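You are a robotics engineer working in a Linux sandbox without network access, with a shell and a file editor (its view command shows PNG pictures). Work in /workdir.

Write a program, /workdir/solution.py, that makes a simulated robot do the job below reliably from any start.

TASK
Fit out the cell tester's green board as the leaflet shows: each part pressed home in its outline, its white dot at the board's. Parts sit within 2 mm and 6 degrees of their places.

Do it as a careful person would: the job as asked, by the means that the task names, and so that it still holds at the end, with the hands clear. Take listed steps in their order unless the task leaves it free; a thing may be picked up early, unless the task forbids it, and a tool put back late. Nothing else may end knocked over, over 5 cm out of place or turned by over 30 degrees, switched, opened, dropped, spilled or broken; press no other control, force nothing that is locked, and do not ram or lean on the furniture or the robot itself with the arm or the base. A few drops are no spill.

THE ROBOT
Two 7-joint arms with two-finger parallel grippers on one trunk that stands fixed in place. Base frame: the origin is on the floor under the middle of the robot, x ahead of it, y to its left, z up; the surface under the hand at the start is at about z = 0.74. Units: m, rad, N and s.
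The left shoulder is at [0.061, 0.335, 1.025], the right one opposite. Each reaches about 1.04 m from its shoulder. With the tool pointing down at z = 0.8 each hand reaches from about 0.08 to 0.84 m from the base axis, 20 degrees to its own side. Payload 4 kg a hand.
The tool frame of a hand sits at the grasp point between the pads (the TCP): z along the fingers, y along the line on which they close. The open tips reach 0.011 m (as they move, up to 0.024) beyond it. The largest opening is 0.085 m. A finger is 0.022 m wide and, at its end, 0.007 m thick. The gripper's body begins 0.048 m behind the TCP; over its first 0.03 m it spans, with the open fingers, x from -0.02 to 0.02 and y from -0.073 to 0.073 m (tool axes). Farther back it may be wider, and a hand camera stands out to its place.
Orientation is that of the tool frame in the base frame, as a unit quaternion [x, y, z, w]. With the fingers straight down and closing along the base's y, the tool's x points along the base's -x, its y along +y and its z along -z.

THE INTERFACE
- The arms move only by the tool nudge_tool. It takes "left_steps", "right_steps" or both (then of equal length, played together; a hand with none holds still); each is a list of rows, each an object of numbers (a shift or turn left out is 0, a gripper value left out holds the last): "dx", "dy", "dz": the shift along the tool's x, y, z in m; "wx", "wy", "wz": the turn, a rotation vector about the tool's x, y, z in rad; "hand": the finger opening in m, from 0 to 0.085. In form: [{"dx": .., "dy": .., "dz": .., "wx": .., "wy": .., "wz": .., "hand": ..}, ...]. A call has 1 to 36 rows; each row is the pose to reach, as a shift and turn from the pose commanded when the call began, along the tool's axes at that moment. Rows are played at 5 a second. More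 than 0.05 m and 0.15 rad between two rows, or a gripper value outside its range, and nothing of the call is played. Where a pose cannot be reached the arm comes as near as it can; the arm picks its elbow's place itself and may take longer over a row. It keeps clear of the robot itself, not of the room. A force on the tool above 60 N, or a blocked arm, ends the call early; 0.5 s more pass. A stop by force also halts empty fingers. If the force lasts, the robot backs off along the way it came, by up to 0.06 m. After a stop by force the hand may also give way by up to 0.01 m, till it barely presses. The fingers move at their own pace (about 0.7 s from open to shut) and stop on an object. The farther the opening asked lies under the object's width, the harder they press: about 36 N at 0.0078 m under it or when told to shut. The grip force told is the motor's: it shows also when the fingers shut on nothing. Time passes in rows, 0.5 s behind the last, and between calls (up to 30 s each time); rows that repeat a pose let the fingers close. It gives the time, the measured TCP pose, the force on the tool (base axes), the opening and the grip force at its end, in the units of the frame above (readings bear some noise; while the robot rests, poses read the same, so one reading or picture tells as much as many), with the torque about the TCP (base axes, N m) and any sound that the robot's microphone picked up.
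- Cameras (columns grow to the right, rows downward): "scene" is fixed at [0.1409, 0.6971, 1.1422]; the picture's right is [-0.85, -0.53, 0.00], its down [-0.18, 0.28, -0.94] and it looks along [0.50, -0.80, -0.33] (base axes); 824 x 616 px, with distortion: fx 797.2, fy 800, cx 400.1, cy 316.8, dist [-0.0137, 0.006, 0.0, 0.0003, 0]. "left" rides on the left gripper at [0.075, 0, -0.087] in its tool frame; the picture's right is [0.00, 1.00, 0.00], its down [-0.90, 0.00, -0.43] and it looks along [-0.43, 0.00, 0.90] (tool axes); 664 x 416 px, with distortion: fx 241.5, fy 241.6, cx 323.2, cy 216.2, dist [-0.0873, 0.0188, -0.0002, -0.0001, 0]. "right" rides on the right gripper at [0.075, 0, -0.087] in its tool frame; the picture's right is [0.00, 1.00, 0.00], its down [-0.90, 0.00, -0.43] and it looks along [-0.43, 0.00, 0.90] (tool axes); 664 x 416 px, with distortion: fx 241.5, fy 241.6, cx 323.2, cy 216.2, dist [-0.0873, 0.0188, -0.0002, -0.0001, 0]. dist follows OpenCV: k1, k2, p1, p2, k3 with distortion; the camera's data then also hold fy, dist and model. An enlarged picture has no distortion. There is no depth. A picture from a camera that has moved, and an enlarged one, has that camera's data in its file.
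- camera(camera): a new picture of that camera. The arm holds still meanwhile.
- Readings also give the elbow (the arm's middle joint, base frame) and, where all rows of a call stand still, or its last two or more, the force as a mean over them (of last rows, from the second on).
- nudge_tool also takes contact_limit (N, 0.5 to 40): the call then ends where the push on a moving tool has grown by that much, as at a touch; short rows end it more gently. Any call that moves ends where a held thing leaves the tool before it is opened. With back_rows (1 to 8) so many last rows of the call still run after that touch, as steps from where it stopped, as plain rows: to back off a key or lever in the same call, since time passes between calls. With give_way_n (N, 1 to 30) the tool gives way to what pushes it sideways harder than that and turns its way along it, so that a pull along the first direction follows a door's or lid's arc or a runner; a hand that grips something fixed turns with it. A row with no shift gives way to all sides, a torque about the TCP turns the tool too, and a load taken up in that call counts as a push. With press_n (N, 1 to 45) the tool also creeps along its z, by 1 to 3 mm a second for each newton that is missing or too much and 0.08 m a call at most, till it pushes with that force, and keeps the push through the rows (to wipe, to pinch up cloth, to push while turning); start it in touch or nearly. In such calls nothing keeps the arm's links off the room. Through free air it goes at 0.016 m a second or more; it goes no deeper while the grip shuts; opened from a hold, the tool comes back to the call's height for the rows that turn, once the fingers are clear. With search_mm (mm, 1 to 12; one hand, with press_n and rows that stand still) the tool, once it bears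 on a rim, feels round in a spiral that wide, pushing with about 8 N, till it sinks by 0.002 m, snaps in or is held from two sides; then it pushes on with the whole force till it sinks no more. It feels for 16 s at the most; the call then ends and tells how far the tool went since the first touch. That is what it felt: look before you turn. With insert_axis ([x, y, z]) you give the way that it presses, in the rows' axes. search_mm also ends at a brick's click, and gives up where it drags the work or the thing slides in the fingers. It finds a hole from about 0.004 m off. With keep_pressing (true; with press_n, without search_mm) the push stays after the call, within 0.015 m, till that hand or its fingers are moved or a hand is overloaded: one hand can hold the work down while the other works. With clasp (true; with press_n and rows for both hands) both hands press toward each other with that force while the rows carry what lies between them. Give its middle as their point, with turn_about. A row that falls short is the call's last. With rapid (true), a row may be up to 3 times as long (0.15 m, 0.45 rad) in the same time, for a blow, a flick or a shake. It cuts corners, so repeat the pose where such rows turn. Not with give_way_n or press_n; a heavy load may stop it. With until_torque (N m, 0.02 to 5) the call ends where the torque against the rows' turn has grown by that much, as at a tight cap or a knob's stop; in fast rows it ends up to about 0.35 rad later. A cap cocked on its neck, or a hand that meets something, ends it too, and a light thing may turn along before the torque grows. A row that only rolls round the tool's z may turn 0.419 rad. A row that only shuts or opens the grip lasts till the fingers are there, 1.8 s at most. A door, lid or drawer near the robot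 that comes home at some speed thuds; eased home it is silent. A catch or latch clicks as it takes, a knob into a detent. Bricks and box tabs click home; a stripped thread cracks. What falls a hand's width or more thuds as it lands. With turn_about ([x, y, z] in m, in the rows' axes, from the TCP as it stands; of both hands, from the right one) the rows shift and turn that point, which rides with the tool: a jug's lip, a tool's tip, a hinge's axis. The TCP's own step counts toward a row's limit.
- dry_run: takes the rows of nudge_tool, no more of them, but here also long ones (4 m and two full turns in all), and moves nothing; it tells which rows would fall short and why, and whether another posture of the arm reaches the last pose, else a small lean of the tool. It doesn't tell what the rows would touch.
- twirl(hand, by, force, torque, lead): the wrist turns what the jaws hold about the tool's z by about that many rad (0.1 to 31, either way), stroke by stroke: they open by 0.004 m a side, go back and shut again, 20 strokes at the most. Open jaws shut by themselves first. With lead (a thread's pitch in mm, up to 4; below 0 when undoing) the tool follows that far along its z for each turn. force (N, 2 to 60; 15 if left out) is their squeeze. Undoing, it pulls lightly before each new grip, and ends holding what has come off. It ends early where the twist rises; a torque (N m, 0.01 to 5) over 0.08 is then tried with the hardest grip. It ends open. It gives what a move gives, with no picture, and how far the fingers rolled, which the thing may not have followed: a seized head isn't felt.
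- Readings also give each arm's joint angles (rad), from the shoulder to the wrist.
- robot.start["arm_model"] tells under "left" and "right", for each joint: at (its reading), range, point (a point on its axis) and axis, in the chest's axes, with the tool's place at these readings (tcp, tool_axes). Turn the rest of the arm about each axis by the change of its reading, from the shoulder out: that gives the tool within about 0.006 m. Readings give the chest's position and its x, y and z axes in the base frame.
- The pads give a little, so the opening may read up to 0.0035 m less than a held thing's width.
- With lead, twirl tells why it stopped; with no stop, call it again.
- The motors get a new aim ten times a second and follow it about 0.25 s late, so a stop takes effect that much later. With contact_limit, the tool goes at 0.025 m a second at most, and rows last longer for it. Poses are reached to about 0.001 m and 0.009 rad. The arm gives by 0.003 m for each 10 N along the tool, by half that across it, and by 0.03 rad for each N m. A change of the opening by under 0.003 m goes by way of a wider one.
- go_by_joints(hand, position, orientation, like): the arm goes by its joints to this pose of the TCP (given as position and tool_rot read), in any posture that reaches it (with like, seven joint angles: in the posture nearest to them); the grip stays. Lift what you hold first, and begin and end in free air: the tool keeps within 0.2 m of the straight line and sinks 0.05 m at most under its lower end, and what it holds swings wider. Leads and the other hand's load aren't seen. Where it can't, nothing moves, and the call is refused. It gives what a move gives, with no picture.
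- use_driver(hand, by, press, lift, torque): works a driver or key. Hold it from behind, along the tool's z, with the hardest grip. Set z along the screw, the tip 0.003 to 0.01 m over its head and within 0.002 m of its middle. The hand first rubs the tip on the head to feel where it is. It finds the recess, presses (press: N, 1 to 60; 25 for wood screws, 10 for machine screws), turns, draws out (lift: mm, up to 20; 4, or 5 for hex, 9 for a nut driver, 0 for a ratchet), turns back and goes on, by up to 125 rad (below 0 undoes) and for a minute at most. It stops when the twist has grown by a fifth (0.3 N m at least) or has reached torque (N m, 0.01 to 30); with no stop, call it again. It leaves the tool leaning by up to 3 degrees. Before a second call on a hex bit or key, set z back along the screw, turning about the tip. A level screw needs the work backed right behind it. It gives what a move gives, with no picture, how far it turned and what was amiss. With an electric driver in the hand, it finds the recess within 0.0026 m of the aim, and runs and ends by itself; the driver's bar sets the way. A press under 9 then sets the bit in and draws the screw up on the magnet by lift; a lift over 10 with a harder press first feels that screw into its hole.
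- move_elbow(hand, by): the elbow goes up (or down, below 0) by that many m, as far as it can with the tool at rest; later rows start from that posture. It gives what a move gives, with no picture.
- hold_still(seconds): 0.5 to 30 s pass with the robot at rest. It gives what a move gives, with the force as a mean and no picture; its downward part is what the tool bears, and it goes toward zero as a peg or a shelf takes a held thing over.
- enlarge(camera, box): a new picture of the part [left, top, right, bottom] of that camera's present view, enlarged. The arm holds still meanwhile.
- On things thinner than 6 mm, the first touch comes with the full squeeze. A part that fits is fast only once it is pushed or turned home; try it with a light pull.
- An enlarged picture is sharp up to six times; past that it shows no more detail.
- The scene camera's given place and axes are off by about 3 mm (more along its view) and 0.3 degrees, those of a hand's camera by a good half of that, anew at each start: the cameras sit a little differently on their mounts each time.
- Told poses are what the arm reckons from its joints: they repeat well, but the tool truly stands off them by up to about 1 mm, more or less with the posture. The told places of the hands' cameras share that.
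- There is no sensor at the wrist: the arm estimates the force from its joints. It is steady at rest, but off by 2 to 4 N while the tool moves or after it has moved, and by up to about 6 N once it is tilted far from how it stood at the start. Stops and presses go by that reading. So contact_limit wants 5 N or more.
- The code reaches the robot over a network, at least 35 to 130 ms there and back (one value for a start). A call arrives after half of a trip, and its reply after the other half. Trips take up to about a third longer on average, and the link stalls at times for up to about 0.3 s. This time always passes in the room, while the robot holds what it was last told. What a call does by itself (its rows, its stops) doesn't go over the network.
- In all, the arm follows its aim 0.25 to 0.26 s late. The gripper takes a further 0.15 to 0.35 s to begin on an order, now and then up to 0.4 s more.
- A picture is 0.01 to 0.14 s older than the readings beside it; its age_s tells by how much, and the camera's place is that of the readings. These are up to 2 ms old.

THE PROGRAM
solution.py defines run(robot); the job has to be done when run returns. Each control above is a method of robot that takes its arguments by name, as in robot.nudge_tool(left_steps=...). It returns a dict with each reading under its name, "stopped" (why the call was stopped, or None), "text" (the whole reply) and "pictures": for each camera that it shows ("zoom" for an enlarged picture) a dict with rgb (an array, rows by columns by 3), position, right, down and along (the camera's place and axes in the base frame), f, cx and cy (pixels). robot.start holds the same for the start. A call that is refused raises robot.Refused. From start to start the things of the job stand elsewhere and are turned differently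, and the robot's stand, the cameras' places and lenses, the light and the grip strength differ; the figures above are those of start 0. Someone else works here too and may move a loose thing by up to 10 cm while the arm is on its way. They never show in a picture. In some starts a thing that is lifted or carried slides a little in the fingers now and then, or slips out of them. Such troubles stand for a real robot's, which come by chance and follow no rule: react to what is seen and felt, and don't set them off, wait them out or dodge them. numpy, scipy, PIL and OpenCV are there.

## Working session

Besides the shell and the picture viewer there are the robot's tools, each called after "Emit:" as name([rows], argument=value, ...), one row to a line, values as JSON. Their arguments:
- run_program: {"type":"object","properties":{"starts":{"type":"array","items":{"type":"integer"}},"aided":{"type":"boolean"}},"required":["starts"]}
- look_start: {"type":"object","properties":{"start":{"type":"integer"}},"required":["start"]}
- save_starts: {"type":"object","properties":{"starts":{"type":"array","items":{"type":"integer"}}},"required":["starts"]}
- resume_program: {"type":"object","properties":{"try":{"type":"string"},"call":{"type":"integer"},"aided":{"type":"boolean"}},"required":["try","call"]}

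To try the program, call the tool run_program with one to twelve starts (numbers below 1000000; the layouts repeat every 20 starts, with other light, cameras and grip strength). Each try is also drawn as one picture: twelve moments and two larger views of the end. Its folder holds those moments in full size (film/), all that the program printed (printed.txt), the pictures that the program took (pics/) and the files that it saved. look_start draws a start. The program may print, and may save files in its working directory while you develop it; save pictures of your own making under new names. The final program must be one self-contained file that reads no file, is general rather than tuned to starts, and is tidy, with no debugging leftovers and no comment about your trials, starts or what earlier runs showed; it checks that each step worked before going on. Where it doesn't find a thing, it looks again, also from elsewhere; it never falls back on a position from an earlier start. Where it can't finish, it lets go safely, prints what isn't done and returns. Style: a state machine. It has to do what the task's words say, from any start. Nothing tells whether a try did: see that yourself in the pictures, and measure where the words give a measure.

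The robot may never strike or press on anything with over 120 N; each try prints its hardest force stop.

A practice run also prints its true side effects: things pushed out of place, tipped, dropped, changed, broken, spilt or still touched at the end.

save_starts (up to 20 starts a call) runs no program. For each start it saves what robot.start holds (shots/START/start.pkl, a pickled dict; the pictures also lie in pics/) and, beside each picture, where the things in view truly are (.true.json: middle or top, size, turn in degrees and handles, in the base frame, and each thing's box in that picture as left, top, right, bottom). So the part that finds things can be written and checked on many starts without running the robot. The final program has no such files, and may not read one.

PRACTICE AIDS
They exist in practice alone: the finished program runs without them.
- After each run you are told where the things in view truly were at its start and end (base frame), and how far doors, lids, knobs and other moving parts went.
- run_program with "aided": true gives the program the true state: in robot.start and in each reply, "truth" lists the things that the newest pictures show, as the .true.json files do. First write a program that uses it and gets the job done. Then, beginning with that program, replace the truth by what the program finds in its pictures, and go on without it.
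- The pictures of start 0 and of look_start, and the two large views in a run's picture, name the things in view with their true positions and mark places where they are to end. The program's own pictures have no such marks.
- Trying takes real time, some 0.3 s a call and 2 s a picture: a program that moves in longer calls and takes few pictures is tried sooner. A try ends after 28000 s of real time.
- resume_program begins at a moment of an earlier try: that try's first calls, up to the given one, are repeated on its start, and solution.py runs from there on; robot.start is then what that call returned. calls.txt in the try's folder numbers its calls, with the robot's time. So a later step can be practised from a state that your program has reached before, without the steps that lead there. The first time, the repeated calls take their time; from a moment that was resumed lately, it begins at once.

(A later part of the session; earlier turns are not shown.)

```bash
cd /workdir; cat src/90_job*
```

```text
# ---------------------------------------------------------------- the job

BENCH_LEVEL = 0.74
HOVER = 0.004
FEEL, TOUCH, FEED, PRESS = 6.0, 9.0, 14.0, 24.0
MOST_RISE, MOST_TILT = 2 * MM, 4 * DEG
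MOST_STEPS = 70


def widest_spare(grasp, pose, obstacles):
    """How much wider than the part the hand may open round it."""
    obstacles = obstacles.near(pose[:3, 3], 0.15)
    wanted = min(grasp.room(pose, obstacles)[0] - 0.3 * MM, 2 * MM)
    return next(spare for spare in (0.014, ROOMY, 0.009, 0.007, TIGHT) if grasp.room(pose, obstacles, spare)[0] > wanted)


class Job:
    """The state machine. Each state does one step, checks it, and gives the state that comes next."""

    def __init__(self, robot):
        self.link = Link(robot)
        board = rough_board([plain_view(robot.start["pictures"]["scene"])], BENCH_LEVEL + BOARD_HEIGHT)
        if board is None:
            board = frame(turn(-EZ * math.pi / 2), (*np.mean(WORKSPACE, 1), BENCH_LEVEL + BOARD_HEIGHT))
        self.world = World(board)
        self.world.leaflet = find_leaflet([], board, BENCH_LEVEL)
        self.pilot = Pilot(self.link, self.world)
        self.scout = Scout(self.link, self.world, self.pilot)
        self.slot, self.plan = self.world.slots[0], NO_PLAN
        self.part = self.place = self.seat = self.uphill = None
        self.surveyed = self.checked = False
        self.snaps = 0

    @property
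    def arm(self):
        return self.plan.arm

    @property
    def snapped(self):
        """Tells whether a snap has been heard since the pressing began."""
        return self.link.snaps > self.snaps

    def run(self):
        state = self.survey
        while state:
            self.slot.steps += 1
            try:
                if self.slot.steps == MOST_STEPS:
                    raise Trouble(f"the {self.slot.kind.name} takes too many tries")
                state = state()
            except (Trouble, self.link.robot.Refused) as trouble:
                print("Trouble:", trouble)
                self.slot.troubles += 1
                state = self.recover if self.slot.steps < MOST_STEPS + 8 else None
        undone = [slot.kind.name for slot in self.world.slots if not slot.done]
        print("Not fitted: " + ", ".join(undone) if undone else "All parts are fitted.")

    # ---- states that find things

    def survey(self):
        """Finds the board, the trays and the parts."""
        views = self.scout.survey(0.03 * (self.slot.troubles % 3))
        if not views:
            self.slot.steps += 15
            raise Trouble("the green board was not found")
        board = self.scout.visit_board(self.world.board[:3, 3], 0.17, 0.06)[2]
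        self.world.raise_level(board[2, 3] - self.world.board[2, 3])
        card = KINDS["card"]
        self.world.parts = [Part(card, holder) for holder in self.world.holders(card)]
        self.scout.find_parts(views, KINDS.values())
        self.surveyed = True
        return self.choose

    def choose(self):
        """Takes up the leaflet's next place, and a part for it."""
        slot = next((slot for slot in self.world.slots if not slot.done and slot.steps < MOST_STEPS), None)
        if slot is None:
            return self.finish if self.checked else self.check
        self.slot = slot
        if slot.part:
            return self.verify
        parts = self.world.loose(slot.kind)
        if not parts:
            return self.search
        self.part = min(parts, key=lambda part: part.troubles // 2 - self.world.over_board(part.middle) - part.middle[1] - (part is self.part))
        return self.approach

    def search(self):
        """Looks for a part that is not where it was."""
        kind, known = self.slot.kind, list(self.world.parts)
        lost = self.part if self.part and self.part.kind is kind and self.part not in known else None
        point = (lost.middle if lost else self.world.board[:3, 3]) * (1, 1, 0)
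        point[2] = self.world.floor(point) + 0.012
        self.part = None
        self.scout.search(kind, point, self.slot.begun)
        if not self.world.loose(kind):
            self.slot.steps += 20
            raise Trouble(f"no {kind.name} was found")
        self.part = next((part for part in self.world.parts if part not in known), None)
        return self.choose

    def approach(self):
        """Brings a hand before the part, and sees that it lies as the plan has it."""
        part = self.part
        for haste in (0.7, 0.7, 2.0, 4.0):
            if not (part.sure or part.kind.round):
                self.scout.find_dot(part)
            planned = part.pose
            self.plan = Planner(self.world, self.link, part, self.slot, planned[2, :3] + 0.05 * EX).from_table(haste)
            if isinstance(self.plan.way, Shove):
                return self.shove
            if not self.arm:
                self.world.parts.remove(part)
                self.slot.steps += 5
                return self.search
            grasp = self.plan.grasp
            room = grasp.room(planned, self.world.obstacles(part))[0]
            self.slot.tried.append((self.arm, planned @ grasp.poses[0]))
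            self.pilot.travel(self.arm, back(planned @ grasp.poses[0], STANDOFF), grasp.widths[0] + 0.014)
            if not self.scout.confirm(self.arm, part):
                self.world.parts.remove(part)
                return self.search
            self.slot.tried.pop()
            shift, angle = gap(planned, part.pose)
            roomy = grasp.room(part.pose, self.world.obstacles(part))[0] > min(room, MM) - 0.6 * MM
            if (part.sure or part.kind.round) and shift < 0.008 and angle < 0.15 and roomy:
                return self.pick
        raise Trouble(f"the {part.kind.name} is seen differently each time")

    # ---- states that move a part

    def shove(self):
        """Slides a part away from what it lies against, so that the fingers find room round it."""
        arm, (start, stroke) = self.arm, self.plan.way
        self.slot.shoves += 1
        self.slot.tried.append((arm, start))
        self.pilot.travel(arm, shifted(start, STANDOFF * EZ), 0.03)
        planned = self.part.pose
        if self.scout.confirm(arm, self.part) and gap(planned, self.part.pose)[0] < 0.006:
            start = shifted(start, (self.part.pose - planned)[:3, 3] * (1, 1, 0))
            arm.go(shifted(start, 0.02 * EZ), 0.0)
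            arm.settle(shifted(start, 0.02 * EZ), 0.7 * MM)
            skimming = hand_boxes(0.0).lowest(start) < self.world.floor(apply(start, tip_reach(0.0) * EZ)) + 2 * SKIM
            free = arm.go(start, step=0.002, contact_limit=FEEL) and arm.settle(start, 0.7 * MM, contact_limit=FEEL)
            if not free or skimming and not arm.lift(-0.004, 0.7 * MM, contact_limit=FEEL):
                arm.lift(MM if skimming else 1.5 * MM)
            arm.go(shifted(arm.aim, stroke), step=0.003, contact_limit=FEEL)
            arm.go(shifted(arm.aim, STANDOFF * EZ - 0.005 * unit(stroke)), step=0.01)
        self.world.parts.remove(self.part)
        return self.search

    def take(self, arm, grasp, pose, spare, feel=False):
        """Closes a hand on a part that has this pose, if need be with the tips down on the floor beside it."""
        tool, width = pose @ grasp.poses[0], grasp.widths[0]
        arm.go(back(tool, 0.03), width + spare)
        arm.settle(back(tool, 0.03), 0.7 * MM)
        free = arm.go(tool, step=0.005, contact_limit=TOUCH) and arm.settle(tool, 0.7 * MM, contact_limit=TOUCH)
        if gap(arm.pose, tool)[0] < 0.003:
            if feel and not (free and arm.lift(-0.004, 0.7 * MM, contact_limit=FEEL)):
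                arm.lift(tip_reach(width) - tip_reach(width + spare))
            arm.grip(0.0)
            if -0.004 < arm.width - width < 0.002 and arm.width > 0.001:
                arm.held = arm.taken = frame(None, (inverse(arm.pose) @ tool)[:3, 3] * (1, 0, 1)) @ inverse(grasp.poses[0])
                arm.load = self.part
                self.part.sure = self.part.kind.name != "buzzer"
                return
            arm.grip(width + spare)
        arm.go(back(tool, STANDOFF))
        self.slot.tried.append((arm, tool))
        self.part.troubles += 1
        raise Trouble(f"the {self.part.kind.name} was not gripped")

    def pick(self):
        """Takes the part from where it lies."""
        arm, part, grasp = self.arm, self.part, self.plan.grasp
        obstacles = self.world.obstacles(part)
        floored = grasp.room(shifted(part.pose, -2.5 * MM * EZ), obstacles, boxes=slice(0, 2))[0] < 0
        self.take(arm, grasp, part.pose, widest_spare(grasp, part.pose, obstacles), floored and grasp.holding[0] > 0.5)
        self.world.parts.remove(part)
        self.slot.begun = True
        slide = self.world.way_out(part, arm.shape.at(arm.pose))
        if slide.any():
            arm.go(shifted(arm.aim, slide + MM * EZ), step=0.003, contact_limit=TOUCH)
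        up = part.pose[:3, 2] if part.kind.name == "card" and part.pose[2, 2] > 0.9 else EZ
        if not (arm.go(shifted(arm.aim, 0.012 * up), step=0.004) and arm.lift(0.04)):
            raise Trouble(f"the {part.kind.name} did not come up")
        return self.inspect

    def measure_hold(self, arm):
        """Sees how the part sits in a hand. Gives the picture, and tells whether the part has slid."""
        arm.rest()
        kind, tool = self.part.kind, arm.pose
        prior, before = tool @ arm.taken, arm.held
        middle = apply(prior, kind.middle)
        view = arm.look(middle, kind.radius + 0.005)
        if arm.width < 0.001:
            raise Trouble(f"the {kind.name} has left the hand")
        if kind.name == "knob":
            prior = right_way_round(kind, prior, view)
        y, sight = tool[:3, 1], unit(middle - view.eye)
        axes = axes_along(sight, y)
        firm, loose = stiffness((0.0005, 0.002, 0.0003), (0.008, 0.02, 0.02), axes), stiffness((0.0005, 0.003, 0.002), (0.15, 0.02, 0.02), axes)

        def tried(hold, slides, tilts):
            starts = [shifted(turned(prior, tilt * y, middle), slide * MM * axes[:, 1]) for slide in slides for tilt in tilts]
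            return likeliest(kind, [fit(kind.shape, start, [view], (2, 1.4, 1, 0.6, 0.4), hold, about=middle) for start in starts], view)

        best, slid = tried(firm, (-1.5, 0, 1.5), (0,)), tried(loose, (-3, 0, 3), (-0.15, 0, 0.15))
        if slid.edges < GOOD_EDGES - 0.1:
            slid = tried(loose, range(-9, 10, 3), np.arange(-0.75, 0.8, 0.15))
        if slid.edges > best.edges + 0.06 and slid.evidence > best.evidence or np.linalg.norm(apply(best.pose, kind.middle) - middle) > 0.002:
            best = slid
        if best.edges < FAIR_EDGES:
            raise Trouble(f"the {kind.name} is not seen in the hand")
        arm.held = inverse(tool) @ (kind.twin(best.pose, tool @ before, 0) if kind.round else right_way_round(kind, best.pose, view))
        shift, angle = gap(arm.held, before)
        if best is slid or angle > 0.15:
            arm.taken = arm.held
        return view, shift > 0.0025 or angle > 0.1

    def inspect(self):
        """Decides where the part goes next, from how it sits in the hand."""
        arm = self.arm
        self.measure_hold(arm)
        plan = Planner(self.world, self.link, self.part, self.slot, arm.held[1, :3]).from_hand(arm)
        if not plan.arm:
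            return self.put_aside
        self.plan = plan
        return {Seating: self.align if self.part.sure else self.show, Handover: self.hand_over, Resting: self.set_down}[type(plan.way)]

    def show(self):
        """Lets the other hand's camera see the pins of a part that has no other sign of its turn."""
        self.scout.find_pins(self.arm)
        return self.inspect

    def hand_over(self):
        """Passes the part to the other hand."""
        giver, taker, kind = self.arm, self.link.other(self.arm), self.part.kind
        grasp = self.plan.way.grasp
        self.pilot.travel(giver, self.plan.way.pose @ inverse(giver.held))
        if self.measure_hold(giver)[1]:
            return self.inspect
        self.slot.passes += 1
        pose = giver.pose @ giver.held
        self.pilot.travel(taker, back(pose @ grasp.poses[0], STANDOFF), grasp.widths[0] + ROOMY, alone=False)
        taker.go(back(pose @ grasp.poses[0], 0.03))
        best = located(kind, pose, taker.look(apply(pose, kind.middle), kind.radius + 0.008))
        self.take(taker, grasp, best.pose if best.edges > FAIR_EDGES else pose, ROOMY)
        giver.load = None
        giver.grip(self.plan.grasp.widths[0] + TIGHT)
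        giver.go(back(giver.aim, STANDOFF + 0.02), step=0.02)
        self.plan = self.plan._replace(arm=taker, grasp=grasp)
        return self.inspect

    def let_go(self, arm, pose):
        """Opens a hand round a part that has this pose, and lifts it clear."""
        part, grasp = arm.load, present_grasp(arm.load.kind, arm.held)
        arm.grip(grasp.widths[0] + widest_spare(grasp, pose, self.world.obstacles()))
        arm.load, part.pose, part.clarity = None, pose, 0.0
        self.world.parts.append(part)
        arm.lift(0.025, 0.008)

    def set_down(self):
        """Lays the part on the table, to take it anew."""
        arm, pose = self.arm, self.plan.way.pose
        self.slot.rests += 1
        self.pilot.travel(arm, shifted(pose, 0.02 * EZ) @ inverse(arm.held))
        if arm.lift(-0.014, 0.004, contact_limit=FEEL):
            arm.lift(-0.011, 0.001, contact_limit=FEEL)
        if arm.width < 0.001:
            raise Trouble(f"the {self.part.kind.name} has left the hand")
        self.let_go(arm, pose)
        return self.choose

    def put_aside(self):
        """Lays the part on the table as it hangs in the hand."""
        arm, kind = self.arm, self.part.kind
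        tool = arm.aim if arm.aim[2, 2] < -0.8 else frame(tool_axes(lean_and_yaw(arm.aim[:3, :3])[1]))
        pose = tool @ arm.held
        pose = shifted(pose, self.world.free_spot() - apply(pose, kind.middle))
        self.plan = self.plan._replace(way=Resting(shifted(pose, (self.world.level - arm.body.lowest(pose @ inverse(arm.held))) * EZ)))
        return self.set_down

    # ---- states that seat a part

    def align(self):
        """Holds the part just over its socket, judging both in the same pictures."""
        arm, slot = self.arm, self.slot
        above = frame(None, (slot.lead_in + HOVER) * EZ)
        self.seat = self.plan.way.seat
        self.place = inverse(self.world.board) @ self.seat
        self.pilot.travel(arm, shifted(self.seat @ above, 0.003 * EZ) @ inverse(arm.held))
        for _ in range(4):
            view, slid = self.measure_hold(arm)
            if slid:
                return self.inspect
            self.seat = self.scout.board_seen(arm, [view, arm.look(self.seat[:3, 3], 0.06)]) @ self.place
            shift, angle = gap(arm.pose @ arm.held, self.seat @ above)
            arm.settle(shifted(self.seat @ above, slot.bias) @ inverse(arm.held), np.array([0.4, 0.4, 1.5]) * MM)
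            if shift < 0.004 and angle < 0.03:
                return self.enter
        raise Trouble(f"the {slot.kind.name} does not come to rest over its socket")

    def short_of_home(self):
        return (self.arm.pose @ self.arm.held - self.seat)[2, 3]

    def bear_down(self, arm, way, force):
        """Presses down in small steps, by so far at most, till the part snaps home or the force is reached."""
        floor = arm.pose[2, 3] - way
        for _ in range(28):
            if self.snapped or arm.pose[2, 3] < floor or arm.force[2] > force or not arm.lift(-MM):
                break
        arm.rest()

    def enter(self):
        """Feeds the pins into the socket; where they meet its rim, the hand feels round for the opening."""
        arm, slot = self.arm, self.slot
        self.snaps, rim, place = self.link.snaps, slot.lead_in - 2 * MM, arm.pose[:2, 3]
        arm.lift(3 * MM - self.short_of_home(), 0.002, contact_limit=FEEL)
        self.bear_down(arm, self.short_of_home() - rim + 1.5 * MM, FEED)
        if not self.snapped and self.short_of_home() > rim:
            arm.go(shifted(arm.pose, 0.5 * MM * EZ))
            arm.play([arm.aim] * 3, press_n=10.0, search_mm=3.0, insert_axis=arm.downward)
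        astray = self.short_of_home() > rim or np.linalg.norm(arm.pose[:2, 3] - place) > 0.0045 or arm.width < 0.001
        if astray and not self.snapped:
            self.part.sure = self.part.kind.name != "buzzer"
            raise Trouble(f"the {slot.kind.name} does not enter its socket")
        return self.press

    def press(self):
        """Presses the part home and lets go."""
        arm, slot = self.arm, self.slot
        self.bear_down(arm, self.short_of_home() + 0.003, PRESS)
        aside = (arm.pose @ arm.held - self.seat)[:3, 3] * (1, 1, 0) - slot.bias
        if not self.snapped and np.linalg.norm(aside) > 1.6 * MM:
            slot.bias = 0.5 * slot.bias - 0.9 * MM * unit(aside)
            raise Trouble(f"the {slot.kind.name} has slid off its socket")
        arm.go(shifted(arm.pose, -0.5 * MM * EZ))
        self.part.seated, slot.part = True, self.part
        slot.snapped, slot.firm, slot.pushes = self.snapped, False, 0
        self.let_go(arm, self.world.board @ self.place)
        return self.verify

    def verify(self):
        """Looks whether the part is home. It must not stand askew, and two of three signs must be there:
        it looks low, it snapped, it bore a push."""
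        slot, part = self.slot, self.slot.part
        arm, views, board = self.scout.visit_board(part.middle, 0.17, part.kind.radius + 0.005, 0.06)
        self.seat = board @ inverse(self.world.board) @ part.pose
        stand = self.scout.in_slot(slot, views[0], board)
        self.world.raise_level(0.4 * (self.seat - part.pose)[2, 3])
        seen = stand is not None
        low = seen and stand[2, 3] < MOST_RISE
        askew = seen and stand[2, 2] < math.cos(MOST_TILT + DEG * bool(slot.pushes))
        self.uphill = unit(stand[2, :3] * (1, 1, 0)) if askew and low else np.zeros(3)
        if sum(map(bool, (low, slot.snapped, slot.firm))) >= 2 and not askew:
            slot.done = True
            return self.choose
        if slot.pushes < (4 if seen else slot.snapped):
            self.plan = self.plan._replace(arm=arm)
            return self.push
        self.world.parts.remove(part)
        self.part, part.seated, slot.part = part, False, None
        return self.search

    def push(self):
        """Presses on the part's top with shut fingers. Of a part that stands askew, the higher side is pushed level."""
        arm, slot, kind = self.arm, self.slot, self.slot.kind
        slot.pushes += 1
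        top = apply(self.seat, kind.flat + 0.6 * self.uphill * kind.corners.max(0))
        axes = np.array([tool_axes(yaw * DEG, lean) for yaw in range(0, 360, 30) for lean in SLIGHT_LEANS])
        tools = np.array([back(frame(rotation, top), tip_reach(0.0)) for rotation in axes])
        cost = arm_costs(arm, tools) + 20 * (1 + axes[:, 2, 2]) + 0.1 * angles_between(axes, arm.aim[:3, :3])
        cost += room_cost(2.5 * MM - hand_boxes(0.0).room(tools, self.world.obstacles(slot.part)))
        if not np.isfinite(cost).any():
            raise Trouble(f"there is no way to press on the {kind.name}")
        tool, depth = tools[cost.argmin()], 0 if self.uphill.any() else 0.004
        self.pilot.travel(arm, shifted(tool, 0.014 * EZ), 0.0)
        arm.settle(shifted(tool, 0.014 * EZ), 0.7 * MM)
        self.snaps = self.link.snaps
        arm.lift(-0.013, 0.002, contact_limit=FEEL)
        self.bear_down(arm, arm.pose[2, 3] - tool[2, 3] + depth, PRESS)
        slot.snapped, slot.firm = slot.snapped or self.snapped, arm.force[2] > FEED
        arm.go(shifted(arm.pose, 0.03 * EZ), step=0.008)
        return self.verify

    # ---- states for troubles and for the end

    def recover(self):
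        """Lifts the hands clear, and sees what has become of the part."""
        lost = False
        for arm in self.link.arms:
            arm.rest()
            arm.aim = arm.pose
            if arm.load and arm.width < 0.002:
                lost, arm.load.pose, arm.load = True, arm.pose @ arm.held, None
            arm.lift(max(self.world.level + TRAVEL_HEIGHT - arm.body.lowest(arm.aim), 0), 0.01)
        holder = next((arm for arm in self.link.arms if arm.load), None)
        if holder:
            self.plan = self.plan._replace(arm=holder)
            return self.inspect if self.slot.troubles % 3 and self.slot.steps < MOST_STEPS else self.put_aside
        if not self.surveyed:
            return self.survey if self.slot.steps < MOST_STEPS else None
        return self.search if lost and self.slot.steps < MOST_STEPS else self.choose

    def check(self):
        """Looks over the whole board once more; a part that is not seen home gets another turn."""
        world = self.world
        arm, _, board = self.scout.visit_board(world.board[:3, 3], 0.24, 0.09)
        for slot in world.slots:
            if slot.done:
                stand = self.scout.in_slot(slot, arm.look(slot.part.middle, slot.kind.radius + 0.005), board)
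                slot.done = stand is not None and stand[2, 3] < MOST_RISE and stand[2, 2] > math.cos(MOST_TILT)
                slot.firm, slot.pushes = False, 0
        self.checked = True
        return self.choose

    def finish(self):
        for arm in self.link.arms:
            self.pilot.park(arm)


def run(robot):
    Job(robot).run()
```

```bash
cd /workdir; cat src/40_view*; cat dev/harness.py
```

```text
# ---------------------------------------------------------------- pictures and pose fitting

# Hue and its tolerance in degrees, and the least saturation, once the colour cast is taken out.
PAINTS = {"red": (3, 7, 0.42), "orange": (21, 7.5, 0.5), "yellow": (47, 9, 0.62), "green": (108, 28, 0.27),
          "board": (135, 30, 0.22), "blue": (218, 16, 0.28), "purple": (266, 18, 0.2), "pink": (351, 8, 0.25)}


def ramp(values, middle, half_width):
    return np.clip(0.5 + (values - middle) / (2 * half_width), 0, 1)


def colour_gain(views):
    """The gain for each colour channel that makes the greys of these pictures neutral."""
    colours = np.concatenate([cv2.blur(view.rgb, (4, 4))[::4, ::4].reshape(-1, 3) for view in views]).astype(float)
    colours = colours[(colours.min(1) > 40) & (colours.max(1) < 245)]
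    casts, cast = np.log(colours / colours[:, 1:2]), np.array([0.04, 0, -0.04])
    for radius in (0.18, 0.12, 0.08, 0.06):
        grey = np.linalg.norm(casts - cast, axis=1) < radius
        cast = np.median(casts[grey], 0) if grey.any() else cast
    return np.exp(-cast)


class View:
    """A picture without distortion, where it was taken from, and the boxes that may hide things in it."""

    def __init__(self, picture, pose=None, cover=None, gain=1.0):
        u, _, v = np.linalg.svd(np.stack([picture["right"], picture["down"], picture["along"]], 1))
        self.pose = frame(u @ v, picture["position"]) if pose is None else pose
        self.f, self.centre = picture["f"], np.array([picture["cx"], picture["cy"]])
        self.rgb = np.asarray(picture["rgb"], np.uint8)
        self.cover = Boxes() if cover is None else cover
        self.gain = gain

    @property
    def eye(self):
        return self.pose[:3, 3]

    def project(self, points):
        local = apply(inverse(self.pose), points)
        depth = np.maximum(local[..., 2], 1e-4)
        return self.centre + self.f * local[..., :2] / depth[..., None], depth

    def rays(self, pixels):
        flat = (np.asarray(pixels, float) - self.centre) / self.f
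        return np.concatenate([flat, np.ones_like(flat[..., :1])], -1) @ self.pose[:3, :3].T

    def on_level(self, pixels, z):
        rays = self.rays(pixels)
        return self.eye + rays * (z - self.eye[2]) / np.minimum(rays[..., 2:], -1e-3)

    def inside(self, pixels, margin=3):
        return ((pixels > margin) & (pixels < np.array(self.rgb.shape[1::-1]) - 1 - margin)).all(-1)

    @functools.lru_cache(14)
    def slopes(self, blur):
        """Colour slopes along columns and rows, and the brightness that they are measured against."""
        smooth = cv2.GaussianBlur(self.rgb.astype(np.float32), (0, 0), blur)
        scale = math.hypot(blur, 1.0) / 8
        return (cv2.Sobel(smooth, -1, 1, 0, scale=scale), cv2.Sobel(smooth, -1, 0, 1, scale=scale),
                cv2.GaussianBlur(smooth.max(2), (0, 0), 2 + blur) + 25)

    @functools.lru_cache(14)
    def likeness(self, colour):
        """For each pixel, how much it looks like a colour (0 to 1)."""
        smooth = cv2.GaussianBlur(self.rgb.astype(np.float32), (0, 0), 0.8)
        if colour == "orange":
            smooth[..., 0] *= 1 + 0.15 * ramp(smooth[..., 0], 246, 5)
        hue, saturation, value = cv2.split(cv2.cvtColor(smooth * np.float32(self.gain), cv2.COLOR_RGB2HSV))
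        if colour in PAINTS:
            middle, tolerance, least = PAINTS[colour]
            found = ramp(-abs((hue - middle + 180) % 360 - 180), -tolerance, 3)
            found = found * ramp(saturation, least, 0.07) * ramp(value, 22, 8)
        elif colour == "black":
            found = ramp(-value / np.percentile(value[::4, ::4], 70), -0.52, 0.15) * ramp(-saturation * value, -30, 10)
        elif colour == "white":
            found = ramp(value / np.percentile(value[::4, ::4], 50), 0.75, 0.2) * ramp(-saturation, -0.33, 0.1)
        elif colour in ("grey", "metal"):
            found = ramp(-saturation, -0.36, 0.1)
        else:
            found = ramp(-abs(hue - 40), -22, 6) * ramp(saturation * value, 14, 6)
        return found.astype(np.float32)


def sample(image, pixels):
    grid = np.asarray(pixels, np.float32)
    flat = grid.ndim == 2
    found = cv2.remap(image, grid[:, None] if flat else grid, None, cv2.INTER_LINEAR, borderMode=cv2.BORDER_REPLICATE)
    return found[:, 0] if flat else found


def match_edges(shape, pose, view, reach, others=None):
    """Looks across each visible edge of the model for an edge in the picture.

    Gives the model's rows, their places, the directions in which the picture measures them,
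    how far off the found edges lie in those directions, and how clear they are (0 to 1).
    """
    rows, points, across, _ = shape.outline(apply(inverse(pose), view.eye))
    points, across = apply(pose, points), across @ pose[:3, :3].T
    pixels, depth = view.project(points)
    kept = view.inside(pixels) & ((shape.edges[rows, 15] == 0) | (reach < 1.1 * MM))
    kept[kept] = ~(view.cover if others is None else view.cover + others).hide(points[kept], view.eye)
    rows, points, across, pixels, depth = (a[kept] for a in (rows, points, across, pixels, depth))
    if not len(rows):
        return rows, points, points, depth, depth
    tangent = unit(view.project(points + 1e-4 * shape.edges[rows, 3:6] @ pose[:3, :3].T)[0] - pixels)
    normal = tangent[:, ::-1] * (1, -1)
    normal *= np.sign(((view.project(points + 1e-4 * across)[0] - pixels) * normal).sum(1))[:, None]

    size = depth / view.f
    span = max(2.5, reach / np.median(size))
    steps = np.linspace(-span, span, 2 * min(12, math.ceil(span / 0.7)) + 1)
    by_column, by_row, level = view.slopes(1.0 if span < 10 else 2.0)
    grid = pixels[:, None] + steps[:, None] * normal[:, None]
    du, dv = sample(by_column, grid), sample(by_row, grid)
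    slope = du * normal[:, None, :1] + dv * normal[:, None, 1:]
    aslant = np.linalg.norm(du * tangent[:, None, :1] + dv * tangent[:, None, 1:], axis=2)
    contrast = shape.edges[rows, 14:15]
    height = np.where(contrast != 0, np.maximum(-contrast * slope.sum(2), 0) / math.sqrt(3), np.linalg.norm(slope, axis=2))
    line = contrast[:, 0] == LINE
    height[line] = np.maximum(-np.gradient(slope[line].sum(2), steps, axis=1), 0)
    strength = np.maximum(height - aslant, 0) / sample(level, grid)
    clarity = strength ** 2 / (strength ** 2 + 0.035 ** 2)
    peak = np.zeros(height.shape, bool)
    peak[:, 1:-1] = (height[:, 1:-1] > height[:, :-2]) & (height[:, 1:-1] >= height[:, 2:])
    merit = peak * clarity * np.exp(-(steps / span) ** 2)
    n, k = np.arange(len(rows)), np.clip(merit.argmax(1), 1, len(steps) - 2)
    before, top, after = height[n, k - 1], height[n, k], height[n, k + 1]
    fine = np.clip(0.5 * (after - before) / np.maximum(2 * top - before - after, 1e-6), -0.5, 0.5)
    offset = (steps[k] + fine * (steps[1] - steps[0])) * size
    flat = (pixels - view.centre) / view.f
    direction = np.column_stack([normal, -(normal * flat).sum(1)]) @ view.pose[:3, :3].T
    return rows, points, direction, offset, (peak * clarity)[n, k]


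def stiffness(shift, tilt, axes=None):
    """How firmly a prior holds a pose, from its spreads along and about the given axes."""
    axes = np.eye(3) if axes is None else axes
    matrix = np.zeros((6, 6))
    for k, spread in ((0, shift), (3, tilt)):
        matrix[k:k + 3, k:k + 3] = axes @ np.diag(1 / (np.ones(3) * spread) ** 2) @ axes.T
    return matrix


EDGE_SPREAD = 0.25 * MM
FREE = stiffness(0.01, 0.3)


def fit(shape, pose, views, reaches=(2.5, 1.5, 1.0, 0.6, 0.4), hold=FREE, prior=None, others=None, about=None):
    """Moves a model till its edges lie on those of the pictures; hold ties it to the prior pose."""
    prior = pose if prior is None else prior
    pivot = np.zeros(3) if about is None else apply(inverse(pose), about)
    for reach in reaches:
        found = [match_edges(shape, pose, view, reach * MM, others) for view in views]
        _, points, direction, offset, clarity = (np.concatenate(column) for column in zip(*found))
        centre = apply(pose, pivot)
        jacobian = np.hstack([direction, np.cross(points - centre, direction)])
        pull = np.concatenate([apply(prior, pivot) - centre, turn_vector(prior[:3, :3] @ pose[:3, :3].T)])
        step = np.zeros(6)
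        for scale in (0.6, 0.4, 0.25, 0.2):
            weight = clarity / (1 + ((offset - jacobian @ step) / (scale * reach * MM)) ** 2) / EDGE_SPREAD ** 2
            step = np.linalg.solve(jacobian.T @ (weight[:, None] * jacobian) + hold,
                                   jacobian.T @ (weight * offset) + hold @ pull)
        pose = shifted(turned(pose, step[3:], centre), step[:3])
    return pose


def crowding(places, size):
    """For each point of a plane, how many share its square of this size."""
    _, square, counts = np.unique(np.round(places / size) @ (1, 1j), return_inverse=True, return_counts=True)
    return counts[square]


def agreement(shape, pose, view, others=None):
    """For each visible edge point, its row, the length of edge that it stands for in mm, and how well
    an edge of the picture lies on it (0 to 1)."""
    rows, points, _, offset, clarity = match_edges(shape, pose, view, 0.5 * MM, others)
    size = view.project(pose[:3, 3])[1] / view.f
    lengths = shape.step / crowding(view.project(points)[0] * size, shape.step * MM)
    return rows, lengths, clarity * np.exp(-0.5 * (offset / math.hypot(0.2 * MM, 0.7 * size)) ** 2)




# ================= dev harness =================
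import pickle as _pk, time as _tm, traceback as _tb
_F=open('log.txt','w',buffering=1); _V=[]; _S={'job':None,'t':0,'n':0,'state':''}
def _log(*a): print(f"{_S['t']:6.1f} #{_S['n']}",*a,file=_F)
def _f(v,k=1,d=1): return '['+' '.join(f'{x*k:.{d}f}' for x in np.ravel(v))+']'
def _rel(P): return _f(P[:3,3],1e3)+_f(turn_vector(P[:3,:3]),1/DEG)
_call=Link.call
def _lcall(self,c,**k):
    if _S['t']>_LIMIT: raise KeyboardInterrupt('time')
    r=_call(self,c,**k); _S['t']=r.get('t',_S['t']); _S['n']+=1
    if r.get('truth'): _S['truth']=r['truth']
    if c not in('enlarge','hold_still'):
        ex=[l for l in r['text'].split('\n') if l and not l.startswith(('left_','right_','chest','t:','left joints','right joints'))]
        opt={a:b for a,b in k.items() if not a.endswith('_steps') and a!='insert_axis'}
        a=[x for x in self.arms if x.name+'_steps' in k or k.get('hand')==x.name][0]
        if opt or ex or r.get('stopped') or _S['state'] in('enter','push'):
            _log('   ',c[:5],a.name[0],opt,'pos',_f(a.pose[:3,3],1e3),'F',_f(a.force),'w',f'{a.width*1e3:.1f}',('TOUCH' if 'as much as was asked' in r['stopped'] else r['stopped']) if r.get('stopped') else '',' | '.join(l for l in ex if not l.startswith('stopped'))[:300])
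        pass
    for a in self.arms:
        if a.reading('joint angles')[1]<0.15 and c=='nudge_tool' and a.name+'_steps' in k: _log('    upright',a.name,a.reading('joint angles'),_f(a.pose[:3,3],1e3))
        if c=='nudge_tool' and a.reading('elbow')[2]<1.0: _log('    low elbow',a.name,a.reading('elbow'))
    return r
Link.call=_lcall
_would=Arm.would_reach
def _w(self,poses):
    r=_would(self,poses); _S['n']+=1
    if not r:
        st=math.ceil(len(poses)/34); _S['n']+=1
        try: _log('    ',len(poses),self.link.robot.dry_run(**{f"{self.name}_steps": self.rows(poses[::-1][::st][::-1])})['text'][:400].replace('\n',' | '))
        except Exception as e: _log('    refused',e)
    if not r: _log('    dry-run short',self.name,_f(poses[-1][:3,3],1e3),_f(self.posture(poses[-1]),1,2),self.reading('joint angles'))
    return r
Arm.would_reach=_w
_look=Arm.look
def _lk(self,point,radius):
    v=_look(self,point,radius); v.n=len(_V)
    _V.append(dict(pose=v.pose,f=v.f,centre=v.centre,jpg=cv2.imencode('.jpg',v.rgb[...,::-1],[1,97,cv2.IMWRITE_JPEG_SAMPLING_FACTOR,cv2.IMWRITE_JPEG_SAMPLING_FACTOR_444])[1],cover=(v.cover.poses,v.cover.halves),gain=v.gain,arm=self.name,tool=self.pose,width=self.width,state=_S['state'],t=_S['t'],call=_S['n'],point=point,items=[],truth=_S.get('truth')))
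    _S['view']=v
    return v
Arm.look=_lk
def _item(view,name,pose): _V[view.n]['items'].append((name,pose))
def _wrap(cls,name,after):
    fn=getattr(cls,name)
    @functools.wraps(fn)
    def w(self,*a,**k):
        t=_tm.process_time(); r=fn(self,*a,**k); after(self,r,_tm.process_time()-t,*a,**k); return r
    setattr(cls,name,w)
def _tilt(P): return f'tilt {math.degrees(math.acos(np.clip(P[2,2],-1,1))):.0f}'
def _a_sight(self,r,dt,kind,view,point,part=None):
    b=r; _item(view,kind.name,b.pose); _log(f'    v{view.n} sight {kind.name} ev {b.evidence:.0f} e {b.edges:.2f} c {b.colour:.2f} at',_f(apply(b.pose,kind.middle),1e3),_tilt(b.pose),f'{dt:.1f}s')
_wrap(Scout,'sighting',_a_sight)
_wrap(Scout,'confirm',lambda s,r,dt,arm,part:_log('    now',r,_f(part.middle,1e3),_tilt(part.pose),f'{part.clarity:.2f}'))
_rt=Scout.refit_trays
def _r(self,view,point):
    old=[p for _,p in self.world.trays]; _rt(self,view,point)
    for o,(t,p) in zip(old,self.world.trays):
        _item(view,TRAYS.index(t),p)
        if o is not p: _log(f'    v{view.n} tray',_f(apply(p@inverse(o),point)-point,1e3),f'{gap(o,p)[1]/DEG:.1f}','>',_f(p[:2,3],1e3))
Scout.refit_trays=_r
def _a_board(self,r,dt,arm,views):
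    if r is None: return _log(f'    v{views[-1].n} board NONE')
    old=_S.get('board',r); _S['board']=r
    for v in views: _item(v,'board',r)
    _log(f'    v{views[-1].n} board',_rel(inverse(old)@r),f'{edge_share(BOARD,r,views,self.world.part_boxes()+arm.body.at(arm.pose)[len(arm.shape):]):.2f}')
_wrap(Scout,'follow_board',_a_board)
_wrap(World,'way_out',lambda s,r,dt,*a:r.any() and _log('    way out',_f(r,1e3)))
def _a_turn(self,r,dt,part): _item(_S['view'],part.kind.name,part.pose); _log(f'    v{_S["view"].n} turn',_f(part.pose[:3,0],1,2))
_wrap(Scout,'find_dot',_a_turn)
_pb=pin_bearing
def pin_bearing(kind,pose,view):
    r=_pb(kind,pose,view); _item(view,kind.name,pose if r is None else r); _V[view.n]['prior']=pose
    _log(f'    v{view.n} pins','NONE' if r is None else _rel(inverse(pose)@r)+' e %.2f'%judge(kind,r,view)[1]); return r
_wrap(Scout,'survey',lambda s,r,dt,*a:_log('    board',_rel(s.world.board),'trays',len(s.world.trays),'cal',[a.calibrated for a in s.link.arms],f'{dt:.0f}s'))
_mh=Job.measure_hold
def _m(self,arm):
    old=arm.held
    try: v,sl=_mh(self,arm)
    except Trouble: _item(_S['view'],self.part.kind.name,arm.pose@old); _log(f'    v{_S["view"].n} hold failed'); raise
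    P=arm.pose@arm.held; _item(v,self.part.kind.name,P); m=self.part.kind.middle
    _log(f'    v{v.n} hold d',_f(apply(arm.held,m)-apply(old,m),1e3),_f(turn_vector(arm.held[:3,:3]@old[:3,:3].T),1/DEG),'e %.2f c %.2f'%judge(self.part.kind,P,v)[1:],'SLID' if sl else '','free' if arm.taken is arm.held else ''); return v,sl
Job.measure_hold=_m
def _gd(g):
    T=g.poses[0]; ax='x' if abs(T[0,1])>0.9 else 'y' if abs(T[1,1])>0.9 else 'r'
    return f'{ax}{np.degrees(np.arccos(np.clip(-T[2,2],-1,1))):.0f}@'+_f(apply(T,(0,0,tip_reach(g.widths[0]))),1e3,0)
def _a_plan(self,p,dt,*a,**k):
    _log('    plan',f'{p.arm.name[0]} {type(p.way).__name__} {p.cost:.1f} {_gd(p.grasp)}'+(' > '+_gd(p.way.grasp) if isinstance(p.way,Handover) else '') if p.grasp else f'{p.arm.name[0]} Shove {p.cost:.1f} push@'+_f(p.way.stroke,1e3,0) if p.arm else 'none',f'{dt:.1f}s')
_wrap(Planner,'from_table',_a_plan); _wrap(Planner,'from_hand',_a_plan)
def _state(name):
    fn=getattr(Job,name)
    @functools.wraps(fn)
    def w(self):
        _S['state']=name; _S['job']=self
        if name!='choose': _log(name.upper(),self.slot.kind.name+str(self.world.slots.index(self.slot)) if self.slot else '')
        try: r=fn(self)
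        except Exception as e: _log('!!!',type(e).__name__,e); raise
        if name=='survey' and _ONLY:
            for k,s in enumerate(self.world.slots): s.steps=0 if k in _ONLY else MOST_STEPS+1
        if name=='choose' and self.slot and self.world.slots.index(self.slot)>=_STOP: return self.finish
        return r
    setattr(Job,name,w)
for _n in ('survey','choose','approach','pick','inspect','hand_over','set_down','align','press','verify','recover','put_aside','finish','push','check','search','shove','enter','show'):
    if hasattr(Job,_n): _state(_n)
_lg=Job.let_go
def _l(self,arm,pose):
    _log('    release at',_rel(inverse(pose)@arm.pose@arm.held),'F',_f(arm.force)); _lg(self,arm,pose)
Job.let_go=_l
_STOP=99; _ONLY=None; _LIMIT=2300
_run=run
def run(robot):
    try: _run(robot)
    except (Exception,KeyboardInterrupt): _log(_tb.format_exc()); print('CRASH',_tb.format_exc()[-300:])
    _pk.dump(_V,open('views.pkl','wb'))
    import resource; _log('rss',resource.getrusage(0).ru_maxrss//1000,'cpu',round(_tm.process_time()))
    j=_S['job']; print('done',sum(s.done for s in j.world.slots),'t',_S['t'])

_st=Arm.settle
def _s(self,pose,tolerance,**o):
    n=_S['n']; e0=(self.pose[:3,3]-pose[:3,3]); r=_st(self,pose,tolerance,**o)
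    if np.min(tolerance)<0.001: _log('    settle',_f(e0,1e3),'->',_f(self.pose[:3,3]-pose[:3,3],1e3),f'{gap(self.pose,pose)[1]/DEG:.1f}deg',_S['n']-n,'calls')
    return r
Arm.settle=_s

def _a_slot(self,r,dt,slot,view,board):
    seat=board@inverse(self.world.board)@slot.part.pose; P=seat if r is None else seat@r; _item(view,slot.kind.name,P)
    _log(f'    v{view.n} seen',slot.kind.name,'NONE' if r is None else f'{r[2,3]*1e3:.1f} '+_tilt(r))
_wrap(Scout,'in_slot',_a_slot)
_bd=Job.bear_down
def _b(self,arm,way,force):
    prof=[]; lift=arm.lift; z=lambda P:(P@arm.held-self.seat)[2,3]*1e3 if arm.load else (apply(P,tip_reach(0)*EZ)-apply(self.seat,self.slot.kind.flat))[2]*1e3
    x0=arm.pose[:2,3].copy()
    def l(*a,**k):
        n=self.link.snaps; r=lift(*a,**k); prof.append(f'{z(arm.pose):.1f}/{arm.force[2]:.0f}'+'*'*(self.link.snaps-n)); return r
    prof.append(f'{z(arm.pose):.1f}/{arm.force[2]:.0f}'); arm.lift=l
    try: r=_bd(self,arm,way,force)
    finally: del arm.lift
    if len(prof)>1: _log('    profile',' '.join(prof),'xy',_f(arm.pose[:2,3]-x0,1e3),'F',_f(arm.force,1,0)); return r
Job.bear_down=_b

_DROP=0.0; _DROPK=(); _BACK=0.05; _DROPPED=set(); _al=Job.align
@functools.wraps(_al)
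def _a(self):
    k=self.world.slots.index(self.slot); arm=self.arm
    rng=np.random.default_rng(int(self.link.robot.start['pictures']['scene']['rgb'].sum())+k)
    if k not in _DROPPED and rng.random()<(1 if k in _DROPK else _DROP):
        _DROPPED.add(k)
        self.pilot.travel(arm,shifted(self.plan.way.seat,np.array([-rng.uniform(0,_BACK),rng.uniform(-0.03,0.03),0.055]))@inverse(arm.held))
        arm.grip(arm.width+0.01); arm.grip(0.0); _log('!!! Trouble DROPPED')
        raise Trouble('dropped '+self.slot.kind.name)
    return _al(self)
Job.align=_a

def _assume(ks):
    Scout.find_parts=lambda *a,**k:None
    sv=Job.survey
    def w(self):
        r=sv(self); W=self.world; W.parts=[]
        for k,s in enumerate(W.slots):
            if k in ks:
                s.part=Part(s.kind,W.seats(s)[0]); s.part.seated=s.done=s.snapped=True; W.parts.append(s.part); s.steps=0
            else: s.steps=MOST_STEPS+1
        return r
    Job.survey=w

def _resumed():
    ini=Job.__init__
    def w(self,robot):
        pics={c:robot.camera(camera=c)['pictures'][c] for c in('scene','left','right')}
        robot.start.update(pictures=pics,arm_model={'left': {'at': [0.00942, 0.29583, -0.59079, 1.45316, 0.16616, 1.4399, 2.53928], 'range': [[-3.05433, 3.05433], [-2.19911, 2.19911], [-3.05433, 3.05433], [0.03491, 2.53073], [-3.05433, 3.05433], [-2.04204, 2.04204], [-3.05433, 3.05433]], 'point': [[0.06, 0.33, -0.1284], [0.0601, 0.3354, 0.0], [0.1215, 0.3412, 0.2012], [0.1793, 0.3353, 0.4035], [0.3464, 0.2132, 0.3778], [0.4329, 0.1536, 0.3642], [0.4333, 0.1534, 0.1968]], 'axis': [[0.0, 0.0, -1.0], [0.0094, 1.0, 0.0], [0.2916, -0.0028, 0.9565], [0.5406, 0.8254, -0.1624], [0.8179, -0.5609, -0.1282], [0.5658, 0.8246, 0.0017], [0.0029, 0.0, -1.0]], 'slides': [False, False, False, False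, False, False, False], 'tcp': [0.4337, 0.1535, 0.0547], 'tool_axes': [[-1.0, -0.001, -0.0029], [-0.001, 1.0, 0.0], [0.0029, 0.0, -1.0]]}, 'right': {'at': [-0.1501, 0.5695, -0.79308, 1.43606, 0.4098, 1.30446, 2.47086], 'range': [[-3.05433, 3.05433], [-2.19911, 2.19911], [-3.05433, 3.05433], [0.03491, 2.53073], [-3.05433, 3.05433], [-2.04204, 2.04204], [-3.05433, 3.05433]], 'point': [[0.06, -0.33, -0.1284], [0.0592, -0.3353, 0.0], [0.1704, -0.3586, 0.1772], [0.2794, -0.3705, 0.3568], [0.4339, -0.2405, 0.3047], [0.5139, -0.1769, 0.277], [0.5141, -0.1766, 0.1095]], 'axis': [[0.0, 0.0, 1.0], [0.1495, 0.9888, 0.0], [-0.5331, 0.0806, -0.8422], [-0.4885, 0.7835, 0.3842], [-0.7562, -0.5998, 0.2617], [-0.6215, 0.7834, -0.0005], [-0.0015, -0.0006, 1.0]], 'slides': [False, False, False, False, False, False, False], 'tcp': [0.5143, -0.1765, -0.0325], 'tool_axes': [[-1.0, 0.0001, -0.0015], [0.0001, 1.0, 0.0006], [0.0015, 0.0006, -1.0]]}}); ini(self,robot)
    Job.__init__=w
```

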